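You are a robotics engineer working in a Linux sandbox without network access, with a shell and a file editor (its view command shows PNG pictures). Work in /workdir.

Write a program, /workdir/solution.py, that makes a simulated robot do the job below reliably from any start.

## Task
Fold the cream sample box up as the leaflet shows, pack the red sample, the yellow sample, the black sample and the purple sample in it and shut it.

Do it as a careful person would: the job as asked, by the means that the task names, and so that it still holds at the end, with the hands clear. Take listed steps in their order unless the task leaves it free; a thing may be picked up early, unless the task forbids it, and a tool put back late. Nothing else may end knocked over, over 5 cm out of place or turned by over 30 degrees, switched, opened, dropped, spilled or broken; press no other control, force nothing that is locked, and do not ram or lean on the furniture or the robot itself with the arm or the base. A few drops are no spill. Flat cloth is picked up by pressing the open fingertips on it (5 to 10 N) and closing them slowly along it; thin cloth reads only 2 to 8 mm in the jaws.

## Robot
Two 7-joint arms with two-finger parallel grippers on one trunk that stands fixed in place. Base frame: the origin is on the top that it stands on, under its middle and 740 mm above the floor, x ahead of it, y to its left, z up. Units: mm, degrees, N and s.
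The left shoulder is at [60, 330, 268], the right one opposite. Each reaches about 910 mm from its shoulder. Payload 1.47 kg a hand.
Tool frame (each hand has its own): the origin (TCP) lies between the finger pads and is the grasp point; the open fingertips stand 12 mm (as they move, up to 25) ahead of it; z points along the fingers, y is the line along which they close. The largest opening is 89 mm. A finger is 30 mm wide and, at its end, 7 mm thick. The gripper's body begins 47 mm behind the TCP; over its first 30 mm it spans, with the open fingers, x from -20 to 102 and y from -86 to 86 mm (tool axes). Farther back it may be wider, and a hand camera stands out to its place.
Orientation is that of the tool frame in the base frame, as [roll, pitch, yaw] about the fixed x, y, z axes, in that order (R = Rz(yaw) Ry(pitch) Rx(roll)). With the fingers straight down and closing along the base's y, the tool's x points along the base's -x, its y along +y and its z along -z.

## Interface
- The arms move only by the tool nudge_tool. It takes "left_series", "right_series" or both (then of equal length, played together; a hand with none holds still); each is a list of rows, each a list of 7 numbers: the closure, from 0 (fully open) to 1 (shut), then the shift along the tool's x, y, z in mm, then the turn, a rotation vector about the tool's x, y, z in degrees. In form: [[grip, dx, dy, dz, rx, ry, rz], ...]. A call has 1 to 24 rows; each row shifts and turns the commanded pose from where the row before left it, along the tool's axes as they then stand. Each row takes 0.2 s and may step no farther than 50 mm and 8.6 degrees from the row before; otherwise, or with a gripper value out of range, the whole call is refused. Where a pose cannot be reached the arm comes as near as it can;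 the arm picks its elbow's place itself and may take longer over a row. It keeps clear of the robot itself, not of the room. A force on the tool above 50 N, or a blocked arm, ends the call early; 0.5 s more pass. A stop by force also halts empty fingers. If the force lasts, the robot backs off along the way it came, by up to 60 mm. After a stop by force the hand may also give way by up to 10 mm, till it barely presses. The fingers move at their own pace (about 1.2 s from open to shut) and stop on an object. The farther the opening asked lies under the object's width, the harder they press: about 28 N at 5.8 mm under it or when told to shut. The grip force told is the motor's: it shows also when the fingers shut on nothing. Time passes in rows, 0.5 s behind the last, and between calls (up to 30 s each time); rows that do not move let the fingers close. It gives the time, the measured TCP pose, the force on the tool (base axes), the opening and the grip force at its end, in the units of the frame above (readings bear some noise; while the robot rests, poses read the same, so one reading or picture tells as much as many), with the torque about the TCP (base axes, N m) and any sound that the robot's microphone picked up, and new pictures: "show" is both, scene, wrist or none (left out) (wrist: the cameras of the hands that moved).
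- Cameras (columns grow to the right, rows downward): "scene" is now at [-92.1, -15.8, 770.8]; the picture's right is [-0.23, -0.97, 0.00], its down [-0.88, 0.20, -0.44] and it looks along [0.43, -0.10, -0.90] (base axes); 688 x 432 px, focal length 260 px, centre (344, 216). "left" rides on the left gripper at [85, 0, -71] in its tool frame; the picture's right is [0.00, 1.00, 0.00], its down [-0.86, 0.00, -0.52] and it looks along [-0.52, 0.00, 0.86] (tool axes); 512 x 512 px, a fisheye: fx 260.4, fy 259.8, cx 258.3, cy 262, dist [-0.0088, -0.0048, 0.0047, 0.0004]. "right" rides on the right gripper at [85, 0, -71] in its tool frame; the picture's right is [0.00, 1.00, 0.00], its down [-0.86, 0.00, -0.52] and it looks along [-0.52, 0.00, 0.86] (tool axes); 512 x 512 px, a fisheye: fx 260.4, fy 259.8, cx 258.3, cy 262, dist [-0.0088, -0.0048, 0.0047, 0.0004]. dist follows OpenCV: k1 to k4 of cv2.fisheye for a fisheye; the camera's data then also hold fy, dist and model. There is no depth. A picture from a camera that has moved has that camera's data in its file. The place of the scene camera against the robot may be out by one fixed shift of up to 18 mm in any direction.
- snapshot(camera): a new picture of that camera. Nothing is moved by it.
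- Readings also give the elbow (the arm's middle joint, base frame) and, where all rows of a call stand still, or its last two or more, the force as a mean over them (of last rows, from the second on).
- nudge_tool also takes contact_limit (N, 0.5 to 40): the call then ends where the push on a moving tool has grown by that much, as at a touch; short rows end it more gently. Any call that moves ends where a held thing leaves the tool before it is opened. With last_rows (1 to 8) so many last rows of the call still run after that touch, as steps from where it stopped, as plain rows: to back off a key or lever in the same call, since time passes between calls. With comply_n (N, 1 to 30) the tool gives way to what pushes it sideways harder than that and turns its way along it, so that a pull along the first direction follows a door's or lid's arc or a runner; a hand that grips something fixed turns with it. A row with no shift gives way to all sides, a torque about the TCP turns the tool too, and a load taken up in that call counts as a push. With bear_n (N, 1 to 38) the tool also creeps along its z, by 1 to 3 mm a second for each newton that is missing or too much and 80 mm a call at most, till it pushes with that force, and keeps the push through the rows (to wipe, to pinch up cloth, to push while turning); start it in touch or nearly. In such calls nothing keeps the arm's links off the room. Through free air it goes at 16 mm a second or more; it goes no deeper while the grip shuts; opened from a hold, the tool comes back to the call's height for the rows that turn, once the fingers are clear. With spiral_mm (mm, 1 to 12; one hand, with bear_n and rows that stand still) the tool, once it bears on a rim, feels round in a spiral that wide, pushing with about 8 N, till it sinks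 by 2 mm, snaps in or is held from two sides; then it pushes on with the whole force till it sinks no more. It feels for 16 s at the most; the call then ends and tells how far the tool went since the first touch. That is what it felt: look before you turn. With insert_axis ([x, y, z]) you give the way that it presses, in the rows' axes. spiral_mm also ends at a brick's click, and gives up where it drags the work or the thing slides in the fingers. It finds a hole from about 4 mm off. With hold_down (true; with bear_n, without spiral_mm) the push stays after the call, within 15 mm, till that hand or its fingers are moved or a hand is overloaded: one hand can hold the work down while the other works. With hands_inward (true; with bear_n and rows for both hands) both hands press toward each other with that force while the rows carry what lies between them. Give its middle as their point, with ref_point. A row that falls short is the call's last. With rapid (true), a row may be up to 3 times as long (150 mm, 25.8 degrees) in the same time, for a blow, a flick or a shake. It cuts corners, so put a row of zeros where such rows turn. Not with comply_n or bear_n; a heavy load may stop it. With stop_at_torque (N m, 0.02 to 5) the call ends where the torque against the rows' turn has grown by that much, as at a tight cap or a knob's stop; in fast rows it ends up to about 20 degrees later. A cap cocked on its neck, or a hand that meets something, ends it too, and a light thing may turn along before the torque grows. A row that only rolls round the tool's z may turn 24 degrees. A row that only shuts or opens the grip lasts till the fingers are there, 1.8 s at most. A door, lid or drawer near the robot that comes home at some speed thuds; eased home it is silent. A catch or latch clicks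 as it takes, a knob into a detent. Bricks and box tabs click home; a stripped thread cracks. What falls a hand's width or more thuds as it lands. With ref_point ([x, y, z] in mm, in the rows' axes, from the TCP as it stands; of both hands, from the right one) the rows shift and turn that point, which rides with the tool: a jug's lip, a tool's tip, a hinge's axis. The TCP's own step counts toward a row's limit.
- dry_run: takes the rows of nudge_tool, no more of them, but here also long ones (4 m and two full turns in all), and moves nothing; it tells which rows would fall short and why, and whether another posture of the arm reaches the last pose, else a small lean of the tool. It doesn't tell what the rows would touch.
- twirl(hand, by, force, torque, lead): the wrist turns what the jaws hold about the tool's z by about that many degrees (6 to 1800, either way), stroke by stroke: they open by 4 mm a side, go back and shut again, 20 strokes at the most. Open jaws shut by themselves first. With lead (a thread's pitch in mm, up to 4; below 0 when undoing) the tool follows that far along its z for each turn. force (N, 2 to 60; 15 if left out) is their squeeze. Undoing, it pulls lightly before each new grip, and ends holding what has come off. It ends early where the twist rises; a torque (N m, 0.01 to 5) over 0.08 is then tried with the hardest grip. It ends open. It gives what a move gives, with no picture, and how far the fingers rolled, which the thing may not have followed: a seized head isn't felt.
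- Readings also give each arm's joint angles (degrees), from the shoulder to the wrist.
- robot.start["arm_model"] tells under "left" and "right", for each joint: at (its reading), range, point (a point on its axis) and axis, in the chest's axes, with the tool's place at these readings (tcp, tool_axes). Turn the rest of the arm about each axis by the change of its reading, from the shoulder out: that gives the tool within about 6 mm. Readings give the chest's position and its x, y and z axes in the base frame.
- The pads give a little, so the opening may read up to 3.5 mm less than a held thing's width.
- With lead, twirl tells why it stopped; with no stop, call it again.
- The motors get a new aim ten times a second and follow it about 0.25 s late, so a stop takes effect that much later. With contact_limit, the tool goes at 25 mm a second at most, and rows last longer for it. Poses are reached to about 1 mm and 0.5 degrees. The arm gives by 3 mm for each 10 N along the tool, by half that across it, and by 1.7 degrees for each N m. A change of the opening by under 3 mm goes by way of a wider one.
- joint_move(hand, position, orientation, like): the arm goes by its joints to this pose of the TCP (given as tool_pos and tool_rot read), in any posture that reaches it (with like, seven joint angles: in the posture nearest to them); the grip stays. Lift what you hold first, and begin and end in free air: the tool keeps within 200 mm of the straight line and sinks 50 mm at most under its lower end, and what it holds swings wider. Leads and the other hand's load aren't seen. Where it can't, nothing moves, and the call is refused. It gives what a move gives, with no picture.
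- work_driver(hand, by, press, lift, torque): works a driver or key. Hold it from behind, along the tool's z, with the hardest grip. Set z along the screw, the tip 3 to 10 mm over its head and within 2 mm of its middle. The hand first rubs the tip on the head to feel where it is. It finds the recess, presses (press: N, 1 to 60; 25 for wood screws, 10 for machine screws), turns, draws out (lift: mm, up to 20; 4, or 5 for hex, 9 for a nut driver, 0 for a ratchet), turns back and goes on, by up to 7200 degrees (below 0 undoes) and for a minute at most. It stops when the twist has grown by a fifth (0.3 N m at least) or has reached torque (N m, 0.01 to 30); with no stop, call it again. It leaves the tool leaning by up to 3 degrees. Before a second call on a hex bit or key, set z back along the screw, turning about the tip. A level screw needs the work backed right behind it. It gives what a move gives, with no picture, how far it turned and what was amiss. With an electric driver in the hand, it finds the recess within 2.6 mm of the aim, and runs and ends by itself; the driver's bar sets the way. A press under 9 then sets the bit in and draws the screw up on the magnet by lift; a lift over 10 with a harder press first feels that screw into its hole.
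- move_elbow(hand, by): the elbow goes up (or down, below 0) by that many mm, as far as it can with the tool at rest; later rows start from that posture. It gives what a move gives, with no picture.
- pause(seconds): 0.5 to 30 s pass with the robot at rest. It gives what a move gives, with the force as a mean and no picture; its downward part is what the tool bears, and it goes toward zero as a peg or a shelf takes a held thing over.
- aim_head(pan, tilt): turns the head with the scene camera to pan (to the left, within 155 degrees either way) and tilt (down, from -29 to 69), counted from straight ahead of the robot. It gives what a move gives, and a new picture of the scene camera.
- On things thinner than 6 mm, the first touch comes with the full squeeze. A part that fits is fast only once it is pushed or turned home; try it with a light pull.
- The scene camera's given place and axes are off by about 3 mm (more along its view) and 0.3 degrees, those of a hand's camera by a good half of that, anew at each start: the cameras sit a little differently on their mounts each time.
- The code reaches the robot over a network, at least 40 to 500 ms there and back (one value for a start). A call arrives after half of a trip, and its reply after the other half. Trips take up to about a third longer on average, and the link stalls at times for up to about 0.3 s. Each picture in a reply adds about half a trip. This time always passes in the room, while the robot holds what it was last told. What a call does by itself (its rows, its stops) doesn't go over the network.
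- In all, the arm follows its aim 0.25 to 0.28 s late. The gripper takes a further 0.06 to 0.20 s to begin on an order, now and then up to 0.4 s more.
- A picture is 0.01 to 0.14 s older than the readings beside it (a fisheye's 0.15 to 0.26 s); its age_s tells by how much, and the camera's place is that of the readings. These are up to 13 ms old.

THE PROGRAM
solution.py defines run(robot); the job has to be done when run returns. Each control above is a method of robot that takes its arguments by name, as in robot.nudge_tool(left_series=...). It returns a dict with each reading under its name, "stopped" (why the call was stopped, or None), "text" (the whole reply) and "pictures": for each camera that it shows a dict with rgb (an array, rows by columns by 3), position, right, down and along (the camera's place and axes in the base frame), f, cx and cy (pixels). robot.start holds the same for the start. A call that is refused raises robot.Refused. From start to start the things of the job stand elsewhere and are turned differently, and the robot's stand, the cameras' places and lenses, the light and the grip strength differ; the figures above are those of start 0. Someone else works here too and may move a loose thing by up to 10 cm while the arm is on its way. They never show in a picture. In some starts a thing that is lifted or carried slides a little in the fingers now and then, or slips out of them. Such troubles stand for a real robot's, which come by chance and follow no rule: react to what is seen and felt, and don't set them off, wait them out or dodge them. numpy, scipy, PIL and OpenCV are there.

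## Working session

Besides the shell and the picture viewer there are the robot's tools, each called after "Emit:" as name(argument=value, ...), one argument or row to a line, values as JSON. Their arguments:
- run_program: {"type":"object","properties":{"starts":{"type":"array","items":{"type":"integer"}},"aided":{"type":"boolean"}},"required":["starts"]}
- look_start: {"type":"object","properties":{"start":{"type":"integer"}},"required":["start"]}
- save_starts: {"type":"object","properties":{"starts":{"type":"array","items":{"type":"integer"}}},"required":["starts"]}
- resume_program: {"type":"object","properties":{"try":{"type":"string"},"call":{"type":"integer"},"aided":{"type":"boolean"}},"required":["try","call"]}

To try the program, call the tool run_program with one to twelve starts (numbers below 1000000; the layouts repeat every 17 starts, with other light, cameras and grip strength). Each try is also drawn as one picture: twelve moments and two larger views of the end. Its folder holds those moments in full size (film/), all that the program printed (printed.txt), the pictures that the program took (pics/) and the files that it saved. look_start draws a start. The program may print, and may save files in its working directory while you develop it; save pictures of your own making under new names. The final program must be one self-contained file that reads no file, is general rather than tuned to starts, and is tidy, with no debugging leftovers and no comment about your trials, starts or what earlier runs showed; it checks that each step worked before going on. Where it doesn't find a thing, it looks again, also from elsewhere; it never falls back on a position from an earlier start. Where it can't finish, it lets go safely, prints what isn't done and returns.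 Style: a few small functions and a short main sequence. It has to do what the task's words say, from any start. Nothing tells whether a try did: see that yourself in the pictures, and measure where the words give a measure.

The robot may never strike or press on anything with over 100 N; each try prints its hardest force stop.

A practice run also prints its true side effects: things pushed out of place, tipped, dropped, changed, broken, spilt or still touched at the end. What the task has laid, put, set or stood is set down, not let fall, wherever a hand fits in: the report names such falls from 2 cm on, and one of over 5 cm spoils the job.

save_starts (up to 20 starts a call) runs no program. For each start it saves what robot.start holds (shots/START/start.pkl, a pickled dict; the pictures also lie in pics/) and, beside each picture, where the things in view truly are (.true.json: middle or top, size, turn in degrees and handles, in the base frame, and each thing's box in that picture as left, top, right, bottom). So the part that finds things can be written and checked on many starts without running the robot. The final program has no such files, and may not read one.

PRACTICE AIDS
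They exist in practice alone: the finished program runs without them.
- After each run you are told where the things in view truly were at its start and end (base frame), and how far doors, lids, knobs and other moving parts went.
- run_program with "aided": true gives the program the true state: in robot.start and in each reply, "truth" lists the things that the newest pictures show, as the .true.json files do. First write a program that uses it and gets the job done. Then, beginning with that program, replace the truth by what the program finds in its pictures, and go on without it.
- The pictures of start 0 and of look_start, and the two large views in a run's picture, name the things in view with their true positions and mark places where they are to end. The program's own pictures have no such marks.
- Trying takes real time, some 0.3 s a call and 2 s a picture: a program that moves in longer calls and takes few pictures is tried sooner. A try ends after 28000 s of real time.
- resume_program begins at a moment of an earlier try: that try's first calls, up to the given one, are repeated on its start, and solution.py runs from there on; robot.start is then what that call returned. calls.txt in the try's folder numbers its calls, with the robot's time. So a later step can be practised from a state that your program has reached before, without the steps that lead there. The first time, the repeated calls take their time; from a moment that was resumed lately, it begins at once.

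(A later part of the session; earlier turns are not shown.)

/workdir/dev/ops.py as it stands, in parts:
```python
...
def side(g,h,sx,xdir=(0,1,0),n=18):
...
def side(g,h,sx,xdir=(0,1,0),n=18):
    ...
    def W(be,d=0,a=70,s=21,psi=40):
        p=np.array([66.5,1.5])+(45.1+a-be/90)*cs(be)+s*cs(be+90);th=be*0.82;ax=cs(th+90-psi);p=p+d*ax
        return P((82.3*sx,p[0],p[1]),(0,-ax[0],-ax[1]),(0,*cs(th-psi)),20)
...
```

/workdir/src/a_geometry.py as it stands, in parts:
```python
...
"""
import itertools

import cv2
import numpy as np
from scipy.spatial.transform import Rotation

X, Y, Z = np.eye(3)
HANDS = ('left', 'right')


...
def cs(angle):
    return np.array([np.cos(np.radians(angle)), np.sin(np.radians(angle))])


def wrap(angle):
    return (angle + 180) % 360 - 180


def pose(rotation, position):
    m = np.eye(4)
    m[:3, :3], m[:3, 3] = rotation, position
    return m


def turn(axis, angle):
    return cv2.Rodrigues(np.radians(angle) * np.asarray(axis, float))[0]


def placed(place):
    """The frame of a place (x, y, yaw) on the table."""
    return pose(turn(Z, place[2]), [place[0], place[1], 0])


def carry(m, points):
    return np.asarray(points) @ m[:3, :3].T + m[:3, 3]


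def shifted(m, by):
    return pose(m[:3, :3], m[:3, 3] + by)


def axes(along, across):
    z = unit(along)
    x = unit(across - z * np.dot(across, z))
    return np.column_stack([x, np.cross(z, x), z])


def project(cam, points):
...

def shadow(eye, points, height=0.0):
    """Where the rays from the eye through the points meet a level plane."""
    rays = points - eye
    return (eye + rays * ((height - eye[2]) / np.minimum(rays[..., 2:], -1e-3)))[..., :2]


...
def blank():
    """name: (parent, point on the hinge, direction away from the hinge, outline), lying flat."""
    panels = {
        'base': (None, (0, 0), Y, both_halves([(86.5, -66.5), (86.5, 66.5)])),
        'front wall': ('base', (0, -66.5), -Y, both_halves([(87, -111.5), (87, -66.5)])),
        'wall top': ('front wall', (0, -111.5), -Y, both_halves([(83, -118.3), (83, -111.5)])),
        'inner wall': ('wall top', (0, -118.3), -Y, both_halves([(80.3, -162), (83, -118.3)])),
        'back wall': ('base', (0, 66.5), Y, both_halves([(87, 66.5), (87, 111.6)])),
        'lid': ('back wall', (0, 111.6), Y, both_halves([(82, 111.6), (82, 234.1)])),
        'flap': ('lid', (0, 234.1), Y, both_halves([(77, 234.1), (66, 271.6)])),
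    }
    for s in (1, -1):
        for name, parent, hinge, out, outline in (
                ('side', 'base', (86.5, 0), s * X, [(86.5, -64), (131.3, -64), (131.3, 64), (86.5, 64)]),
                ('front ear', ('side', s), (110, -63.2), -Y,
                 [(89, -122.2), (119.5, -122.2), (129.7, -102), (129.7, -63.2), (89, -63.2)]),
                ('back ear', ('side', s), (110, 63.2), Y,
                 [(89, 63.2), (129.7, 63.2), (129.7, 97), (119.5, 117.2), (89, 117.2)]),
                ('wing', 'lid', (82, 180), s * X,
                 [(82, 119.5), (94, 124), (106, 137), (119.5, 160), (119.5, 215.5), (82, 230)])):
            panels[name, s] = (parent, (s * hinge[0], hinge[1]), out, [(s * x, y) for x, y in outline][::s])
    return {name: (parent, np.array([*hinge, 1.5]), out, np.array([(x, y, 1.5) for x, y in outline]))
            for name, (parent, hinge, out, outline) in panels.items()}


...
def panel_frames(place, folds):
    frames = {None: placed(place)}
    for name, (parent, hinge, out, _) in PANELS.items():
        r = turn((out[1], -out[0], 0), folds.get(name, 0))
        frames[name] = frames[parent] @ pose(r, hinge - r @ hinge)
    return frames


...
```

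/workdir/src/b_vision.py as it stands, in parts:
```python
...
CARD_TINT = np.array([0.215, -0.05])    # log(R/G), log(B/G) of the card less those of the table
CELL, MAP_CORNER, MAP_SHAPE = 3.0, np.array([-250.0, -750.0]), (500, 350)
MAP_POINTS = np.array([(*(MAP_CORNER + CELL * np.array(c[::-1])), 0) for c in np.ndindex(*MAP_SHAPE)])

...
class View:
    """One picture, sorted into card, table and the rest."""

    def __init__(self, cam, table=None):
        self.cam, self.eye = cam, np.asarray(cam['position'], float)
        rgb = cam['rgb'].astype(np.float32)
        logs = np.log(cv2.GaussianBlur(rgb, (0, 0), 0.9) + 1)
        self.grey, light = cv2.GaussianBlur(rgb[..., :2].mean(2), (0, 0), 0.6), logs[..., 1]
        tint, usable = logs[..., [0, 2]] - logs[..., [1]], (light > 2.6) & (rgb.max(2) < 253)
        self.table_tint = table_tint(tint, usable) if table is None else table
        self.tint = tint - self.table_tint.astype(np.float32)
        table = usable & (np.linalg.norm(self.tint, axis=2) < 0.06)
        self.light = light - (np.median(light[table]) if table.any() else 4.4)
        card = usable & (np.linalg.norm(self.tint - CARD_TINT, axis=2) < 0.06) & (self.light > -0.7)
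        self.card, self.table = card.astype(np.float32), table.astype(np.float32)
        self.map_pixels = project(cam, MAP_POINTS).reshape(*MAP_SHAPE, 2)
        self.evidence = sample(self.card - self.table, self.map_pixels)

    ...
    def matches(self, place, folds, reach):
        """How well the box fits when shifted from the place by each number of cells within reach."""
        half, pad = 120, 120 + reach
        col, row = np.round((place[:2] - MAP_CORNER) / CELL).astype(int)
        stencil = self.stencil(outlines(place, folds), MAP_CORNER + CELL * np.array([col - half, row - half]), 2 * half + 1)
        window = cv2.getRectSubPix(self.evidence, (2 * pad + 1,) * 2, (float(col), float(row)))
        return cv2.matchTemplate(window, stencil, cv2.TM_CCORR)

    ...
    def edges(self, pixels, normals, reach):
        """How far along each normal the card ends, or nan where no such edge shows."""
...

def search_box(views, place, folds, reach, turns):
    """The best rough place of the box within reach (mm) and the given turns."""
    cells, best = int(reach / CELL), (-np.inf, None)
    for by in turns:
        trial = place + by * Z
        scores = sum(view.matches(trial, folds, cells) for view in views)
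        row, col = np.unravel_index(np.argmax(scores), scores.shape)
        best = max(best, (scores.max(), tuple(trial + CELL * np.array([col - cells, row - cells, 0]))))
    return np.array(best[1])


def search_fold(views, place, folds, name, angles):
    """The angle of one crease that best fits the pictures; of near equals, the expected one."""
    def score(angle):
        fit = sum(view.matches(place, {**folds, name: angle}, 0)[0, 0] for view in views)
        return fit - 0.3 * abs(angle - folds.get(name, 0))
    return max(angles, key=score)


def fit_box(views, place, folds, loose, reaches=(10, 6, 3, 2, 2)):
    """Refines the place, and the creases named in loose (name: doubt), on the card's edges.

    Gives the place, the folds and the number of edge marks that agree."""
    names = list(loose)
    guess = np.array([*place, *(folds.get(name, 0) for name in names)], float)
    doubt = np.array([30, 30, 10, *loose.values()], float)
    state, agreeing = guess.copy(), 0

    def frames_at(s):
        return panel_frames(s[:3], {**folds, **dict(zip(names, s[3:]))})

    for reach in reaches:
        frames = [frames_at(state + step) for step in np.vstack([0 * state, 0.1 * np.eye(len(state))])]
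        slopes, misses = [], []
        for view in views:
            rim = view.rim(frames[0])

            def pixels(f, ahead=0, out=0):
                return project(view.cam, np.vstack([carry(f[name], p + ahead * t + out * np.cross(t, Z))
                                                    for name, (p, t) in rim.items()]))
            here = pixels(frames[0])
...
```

```bash
cd /workdir/src; python3 - <<'E'
import re
a=open('a_geometry.py').read()
a=a.replace("import itertools\n\nimport cv2\nimport numpy as np\nfrom scipy.spatial.transform import Rotation\n",
"from collections import namedtuple\nfrom functools import partial\n\nimport cv2\nimport numpy as np\nfrom scipy import ndimage\nfrom scipy.spatial.transform import Rotation\n")
a=a.replace("HANDS = ('left', 'right')\n","")
a=a.replace('''def placed(place):
    """The frame of a place (x, y, yaw) on the table."""
    return pose(turn(Z, place[2]), [place[0], place[1], 0])
''','''def placed(place):
    """The frame of a place (x, y, yaw) on the table, or of each of many."""
    x, y, yaw = np.moveaxis(place, -1, 0)
    (c, s), o = cs(yaw), 0 * x
    return np.moveaxis([[c, -s, o, x], [s, c, o, y], [o, o, o + 1, o], [o, o, o, o + 1]], (0, 1), (-2, -1))
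''')
a=a.replace('''def shifted(m, by):
    return pose(m[:3, :3], m[:3, 3] + by)


''','''def heading(v):
    return np.degrees(np.arctan2(v[..., 1], v[..., 0]))


''')
a=a.replace('''def shadow(''','''def corrected(cam, offset):
    """A camera's data after a shift and a turn along its own axes."""
    own = np.column_stack([cam['right'], cam['down'], cam['along']])
    right, down, along = (own @ turn(offset[3:], 1)).T
    return {**cam, 'position': cam['position'] + own @ offset[:3], 'right': right, 'down': down, 'along': along}


def shadow(''')
a=a.replace("('wing', 'lid', (82, 180)","('wing', 'lid', (82, 188)")
open('a_geometry.py','w').write(a)
b=open('b_vision.py').read()
b=b.replace("MAP_POINTS = np.array([(*(MAP_CORNER + CELL * np.array(c[::-1])), 0) for c in np.ndindex(*MAP_SHAPE)])",
"MAP_POINTS = np.pad(MAP_CORNER + CELL * np.indices(MAP_SHAPE)[::-1].reshape(2, -1).T, ((0, 0), (0, 1)))")
b=b.replace('''    def __init__(self, cam, table=None):
        self.cam, self.eye = cam,''','''    def __init__(self, name, cam, table=None):
        self.name, self.cam, self.eye = name, cam,''')
b=b[:b.index('def search_box')]+'''def search_box(views, place, folds, reach, turns):
    """The best rough place of the box within reach (mm) and the given turns; of near equals, the expected one."""
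    cells = int(reach / CELL)
    best = (1.1 * sum(view.matches(place, folds, 0)[0, 0] for view in views), tuple(place))
    for by in turns:
        trial = place + by * Z
        scores = sum(view.matches(trial, folds, cells) for view in views)
        row, col = np.unravel_index(np.argmax(scores), scores.shape)
        best = max(best, (scores.max(), tuple(trial + CELL * np.array([col - cells, row - cells, 0]))))
    return np.array(best[1])


def search_fold(views, place, folds, name, angles):
    """The angle of one crease that best fits the pictures; of near equals, the expected one."""
    def score(angle):
        fit = sum(view.matches(place, {**folds, name: angle}, 0)[0, 0] for view in views)
        return fit - 0.3 * abs(angle - folds.get(name, 0))
    return max(angles, key=score)


def edge_misses(view, states, reach):
    """How far (px) the seen edges lie from those of the first state, and how far the other states move these."""
    rim = view.rim(states[0][0])

    def pixels(frames, offsets, ahead=0, out=0):
        marks = [carry(frames[name], p + ahead * t + out * np.cross(t, Z)) for name, (p, t) in rim.items()]
        return project(corrected(view.cam, offsets.get(view.name, np.zeros(6))), np.vstack(marks))

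    here = pixels(*states[0])
    normals = (pixels(*states[0], ahead=1) - here)[:, ::-1] * [1, -1]
    normals *= np.sign(((pixels(*states[0], out=1) - here) * normals).sum(1))[:, None]
    normals /= np.linalg.norm(normals, axis=1)[:, None] + 1e-9
    rows = np.column_stack([view.edges(here, normals, reach)]
                           + [((pixels(*state) - here) * normals).sum(1) for state in states[1:]])
    return rows[np.isfinite(rows[:, 0])]


def fit_box(views, place, folds, mounts=()):
    """Refines the place, the bent creases and the named cameras' offsets on the card's edges.

    Gives these and the doubt (mm) that is left of the place."""
    guess = np.concatenate([place, list(folds.values()), np.zeros(6 * len(mounts))])
    doubt = np.concatenate([[30, 30, 10], [4] * len(folds), *(MOUNT_DOUBT[name] for name in mounts)])

    def parts(s):
        return s[:3], dict(zip(folds, s[3:])), dict(zip(mounts, s[3 + len(folds):].reshape(-1, 6)))

    state = guess
    for reach in (10, 6, 3, 2, 2):
        trials = [parts(state + step) for step in np.vstack([0 * state, 0.1 * np.eye(len(state))])]
        states = [(panel_frames(p, f), offsets) for p, f, offsets in trials]
        rows = np.vstack([edge_misses(view, states, reach) for view in views])
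        misses, slopes, step = rows[:, 0], 10 * rows[:, 1:], 0 * state
        for _ in range(5):
            weighted = slopes.T * 0.3 / (1 + ((misses - slopes @ step) / max(1.2, reach / 3)) ** 2)
            spread = np.linalg.inv(weighted @ slopes + np.diag(doubt ** -2.0))
            step = spread @ (weighted @ misses + (guess - state) / doubt ** 2)
        state = state + step
    return *parts(state), np.sqrt(spread[0, 0] + spread[1, 1] + spread[2, 2])
'''
b=b.replace("CELL, MAP_CORNER","MOUNT_DOUBT = {'scene': [10, 10, 10, 0.3, 0.3, 0.3], 'left': [2, 2, 3, 0.2, 0.2, 0.2], 'right': [2, 2, 3, 0.2, 0.2, 0.2]}\nCELL, MAP_CORNER",1)
open('b_vision.py','w').write(b)
E
cat > c_hands.py <<'E'


# ---------------------------------------------------------------- the hands

class Trouble(Exception):
    """Something went otherwise than it should."""


class Spot(namedtuple('Spot', 'tool grip')):
    """A pose of the tool with a closure of the fingers."""

    def shifted(self, by):
        return Spot(pose(self.tool[:3, :3], self.tool[:3, 3] + by), self.grip)

    def at_height(self, z):
        return self.shifted((z - self.tool[2, 3]) * Z)

    def within(self, frame):
        return Spot(frame @ self.tool, self.grip)


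def splay(gap):
    return np.arcsin((gap / 2 - 8) / 55)


def closure(gap):
    return float(np.clip((40.15 - np.degrees(splay(gap))) / 48.7, 0, 1)) if gap > 0 else 1.0


def finger(point, along=-Z, camera=Y, gap=0, touch=(0, 0)):
    """The spot that brings the fingers' end to a point; touch is the place across that end."""
    r = axes(along, np.asarray(camera, float))
    return Spot(pose(r, point - r @ [*touch, 55 * np.cos(splay(gap)) - 30]), closure(gap))


class Hand:
    def __init__(self, arms, name, side):
        self.arms, self.name, self.side = arms, name, side
        self.shoulder = np.add(arms.reply['arm_model'][name]['point'][0], arms.reply['chest position'])[:2]
        self.aim, self.holding = Spot(self.tool(), 0.0), False

    def reading(self, what):
        return np.array(self.arms.reply[f'{self.name}_{what}'])

    def tool(self):
        rotation = Rotation.from_euler('xyz', self.reading('tool_rot'), degrees=True).as_matrix()
        return pose(rotation, self.reading('tool_pos'))

    def posture(self, tools):
        """For poses of the tool: the wrist as seen from the shoulder, and the camera's roll from that line."""
        wrist = tools[..., :2, 3] - 250 * tools[..., :2, 2] - self.shoulder
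        return wrist, wrap(heading(tools[..., :2, 0]) - heading(wrist))

    def rows(self, path, step):
        rows = []
        for spot in path:
            (tool, grip), self.aim = self.aim, spot
            spin = Rotation.from_matrix(tool[:3, :3].T @ spot.tool[:3, :3]).as_rotvec(degrees=True)
            shift = tool[:3, :3].T @ (spot.tool - tool)[:3, 3]
            n = int(max(np.linalg.norm(shift) / step, np.linalg.norm(spin) / 8) - 1e-3) + 1
            rows += [[float(np.interp(k + 1, [0, n], [grip, spot.grip])),
                      *(turn(spin, -k / n) @ shift / n).tolist(), *(spin / n).tolist()] for k in range(n)]
        return rows

    def go(self, *path, **options):
        self.arms.move({self: path}, **options)

    def jump(self, spot):
        """Goes by the joints, into the posture with the elbow up and the wrist untwisted."""
        tool = spot.within(self.arms.frame).tool
        wrist, roll = self.posture(tool)
        self.arms.call('joint_move', hand=self.name, position=tool[:3, 3].tolist(),
                       orientation=Rotation.from_matrix(tool[:3, :3]).as_euler('xyz', degrees=True).tolist(),
                       like=[-self.side * float(heading(wrist)), 0, 0, 140, 0, 50, self.side * float(roll)])
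        self.aim = Spot(self.tool(), self.aim.grip)

    def here(self):
        return Spot(np.linalg.inv(self.arms.frame) @ self.tool(), self.aim.grip)

    def force(self):
        return self.reading('force') @ self.arms.frame[:3, :3]

    def open_to(self, gap, holding=False):
        self.arms.call('nudge_tool', **{self.name + '_series': [[closure(gap), 0, 0, 0, 0, 0, 0]]})
        self.aim, self.holding = Spot(self.aim.tool, closure(gap)), holding
        return self.reading('finger_gap')


class Arms:
    """Both hands. Spots are given in the frame of the box's place."""

    def __init__(self, robot):
        self.robot, self.reply, self.place = robot, robot.start, np.zeros(3)
        self.hands = (Hand(self, 'left', 1), Hand(self, 'right', -1))

    @property
    def frame(self):
        return placed(self.place)

    def local(self, spot):
        return spot.within(np.linalg.inv(self.frame))

    def call(self, control, **arguments):
        try:
            self.reply = getattr(self.robot, control)(**arguments)
        except self.robot.Refused as refusal:
            raise Trouble(refusal) from None
        if self.reply['stopped']:
            for hand in self.hands:
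                hand.aim = Spot(hand.tool(), hand.aim.grip)
            raise Trouble(self.reply['stopped'])

    def move(self, paths, step=40, **options):
        series = {hand: hand.rows([spot.within(self.frame) for spot in path], step) for hand, path in paths.items()}
        count = max(map(len, series.values()))
        for rows in series.values():
            rows += [[rows[-1][0], 0, 0, 0, 0, 0, 0]] * (count - len(rows))
        for first in range(0, count, 24):
            self.call('nudge_tool', **{hand.name + '_series': rows[first:first + 24] for hand, rows in series.items()},
                      **options)
        for hand in paths:
            if 'bear_n' in options or np.linalg.norm(hand.force()) < 2:
                hand.aim = Spot(hand.tool(), hand.aim.grip)

    def wait(self, seconds):
        self.call('pause', seconds=seconds)

    def park(self):
        """Raises both hands and takes each to its own side."""
        paths = {}
        for hand in self.hands:
            here, (_, roll) = hand.here(), hand.posture(hand.tool())
            aside = Spot(pose(axes(-Z, np.array([*cs(roll), 0])), [*(hand.shoulder + [290, 0]), 270]), here.grip)
            paths[hand] = [here.at_height(max(here.tool[2, 3], 190)), self.local(aside)]
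        self.move(paths, step=48)
E
cd ../dev; mkdir -p old; cp lib*.py exp.py ops.py t1.py t_*.py old/; cat > debug.py <<'E'

# ---- DEV ONLY
import pickle, time, json, base64
np.set_printoptions(suppress=True, linewidth=170, precision=1)
SHORT = {'left side':('side',-1),'right side':('side',1),'left front ear':('front ear',-1),'right front ear':('front ear',1),
 'left back ear':('back ear',-1),'right back ear':('back ear',1),'left lid wing':('wing',-1),'right lid wing':('wing',1),'lid flap':'flap',
 'lid':'lid','back wall':'back wall','front wall':'front wall','wall top':'wall top','inner wall':'inner wall'}
def abbr(n): return ''.join(w[0] for w in n.split()) if isinstance(n,str) else ('L' if n[1]<0 else 'R')+abbr(n[0])
def true_state(tr):
    t={x['name']:x for x in tr or []};folds={};a=[];w=[]
    for k,n in SHORT.items():
        for name,x in t.items():
            if name.startswith('cream sample box') and (name[17:]==k or (k in('wall top','inner wall') and name.endswith(k))): folds[n]=x['now']
    if 'cream sample box' not in t: return None,folds
    b=t['cream sample box'];yaw=b['yaw'];a=[(0,0)];w=[b['centre'][:2]]
    for k,v in {'left side':(-86.5,0),'right side':(86.5,0),'front wall':(0,-66.5),'back wall':(0,66.5)}.items():
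        if 'cream sample box '+k in t: a.append(v);w.append(t['cream sample box '+k]['pivot'][:2])
    a=np.array(a,float);w=np.array(w,float)
    if len(a)>3:
        A=a-a.mean(0);W=w-w.mean(0);y2=np.degrees(np.arctan2((A[:,0]*W[:,1]-A[:,1]*W[:,0]).sum(),(A*W).sum()));yaw+=np.clip(wrap(y2-yaw),-0.5,0.5)
    return np.array([*(w.mean(0)-turn(Z,yaw)[:2,:2]@a.mean(0)),yaw]),folds
def fstr(f): return ' '.join(f'{abbr(k)}={v:.0f}' for k,v in sorted(f.items(),key=lambda kv:abbr(kv[0])) if abs(v)>1.5)
LOG=open('log.txt','w')
def log(*a): print(*a,file=LOG,flush=True)
class Logged:
    def __init__(s,robot,n=0):
        s._r=robot;s.start=robot.start;s.Refused=robot.Refused;s.n=n;s.truth=None;s.t0=time.time();s.time=0;s.job=None
    def __getattr__(s,name):
        def call(**kw):
            short={k[0] if k.endswith('series') else k:(len(v) if k.endswith('series') else np.round(v).tolist() if isinstance(v,list) else v) for k,v in kw.items()}
            try: r=getattr(s._r,name)(**kw)
            except s.Refused as e:
                s.n+=1;log(f'#{s.n} {name} {short} REFUSED {e}');raise
            s.n+=1;s.time=r.get('time',s.time)
            if r.get('truth'): s.truth=r['truth']
            log(f'#{s.n} {name} {short} t={s.time} {r.get("stopped") or ""}')
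            if name not in('snapshot','dry_run'):
                B=np.linalg.inv(s.job.frame) if s.job else np.eye(4)
                for h in('left','right'):
                    if h+'_tool_pos' in r and (h+'_series' in kw or kw.get('hand')==h or np.linalg.norm(r[h+'_force'])>2.5):
                        R=Rotation.from_euler('xyz',r[h+'_tool_rot'],degrees=True).as_matrix()
                        log(f"    {h[0]} tip{carry(B,r[h+'_tool_pos']+24.4*R[:,2])} F{B[:3,:3]@r[h+'_force']} g{r[h+'_finger_gap']}/{r[h+'_finger_force']} q{np.round(r[h+'_joint angles']).astype(int)}")
                for l in r['text'].split('\n'):
                    if any(k in l for k in('heard','out of reach','leant')): log('    | '+l[:300])
                if r.get('truth'):
                    p,f=true_state(r['truth']);log('      T',p,fstr(f))
            return r
        return call
E
cat > t1.py <<'E'
def run(robot):
    robot=Logged(robot);a=Arms(robot);a.park();K=[]
    def snap(c):
        r=robot.snapshot(camera=c);K.append(dict(name=c,pic=r['pictures'][c],truth=r['truth']));return View(c,r['pictures'][c])
    p=search_box([snap('scene')],np.array([250.,0,0]),{},300,range(0,360,6))
    c=np.array([np.clip(p[0],260,400),np.clip(p[1],-90,90)])
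    for h in a.hands:
        for roll,z in((-115,210),(0,150),(115,210))[::1 if h.posture(h.tool())[1]<0 else -1]:
            h.jump(finger((*c,z),camera=(*cs(heading(c-h.shoulder)+roll),0),gap=87));snap(h.name)
        a.park()
    snap('scene');pickle.dump(K,open('survey.pkl','wb'));print(robot.time,time.time()-robot.t0)
    if abs(p[0]-196)<25 and abs(p[1])<30:
        h=a.hands[1];h.open_to(0)
        for tag,(x0,y0),(x1,y1),z,cam in(('out',(300,0),(60,0),0,0),('side',(300,0),(60,0),0,80),('in',(300,0),(60,0),0,-150),('outHi',(300,0),(60,0),200,0),('inHi',(300,0),(60,0),200,-150),('cross',(330,180),(90,180),10,60),('cross2',(330,260),(90,260),10,60),('own',(330,-200),(90,-200),10,60)):
            h.jump(finger((x0,y0,200),camera=(*cs(cam),0)));keep=h.aim
            rows=h.rows([finger((x0,y0,z),camera=(*cs(cam),0))],500)+h.rows([finger((x1,y1,z),camera=(*cs(cam),0))],12);h.aim=keep
            r=robot.dry_run(right_series=rows);print(tag,[l for l in r['text'].split('\n') if not l.startswith(('left_','right_','time'))][0][:170])
E
cat > mk <<'E'
#!/bin/sh
cd /workdir; cat src/*.py dev/debug.py dev/t1.py > solution.py; python3 -m py_compile solution.py; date
E
./mk
```

```text
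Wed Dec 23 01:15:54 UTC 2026
```

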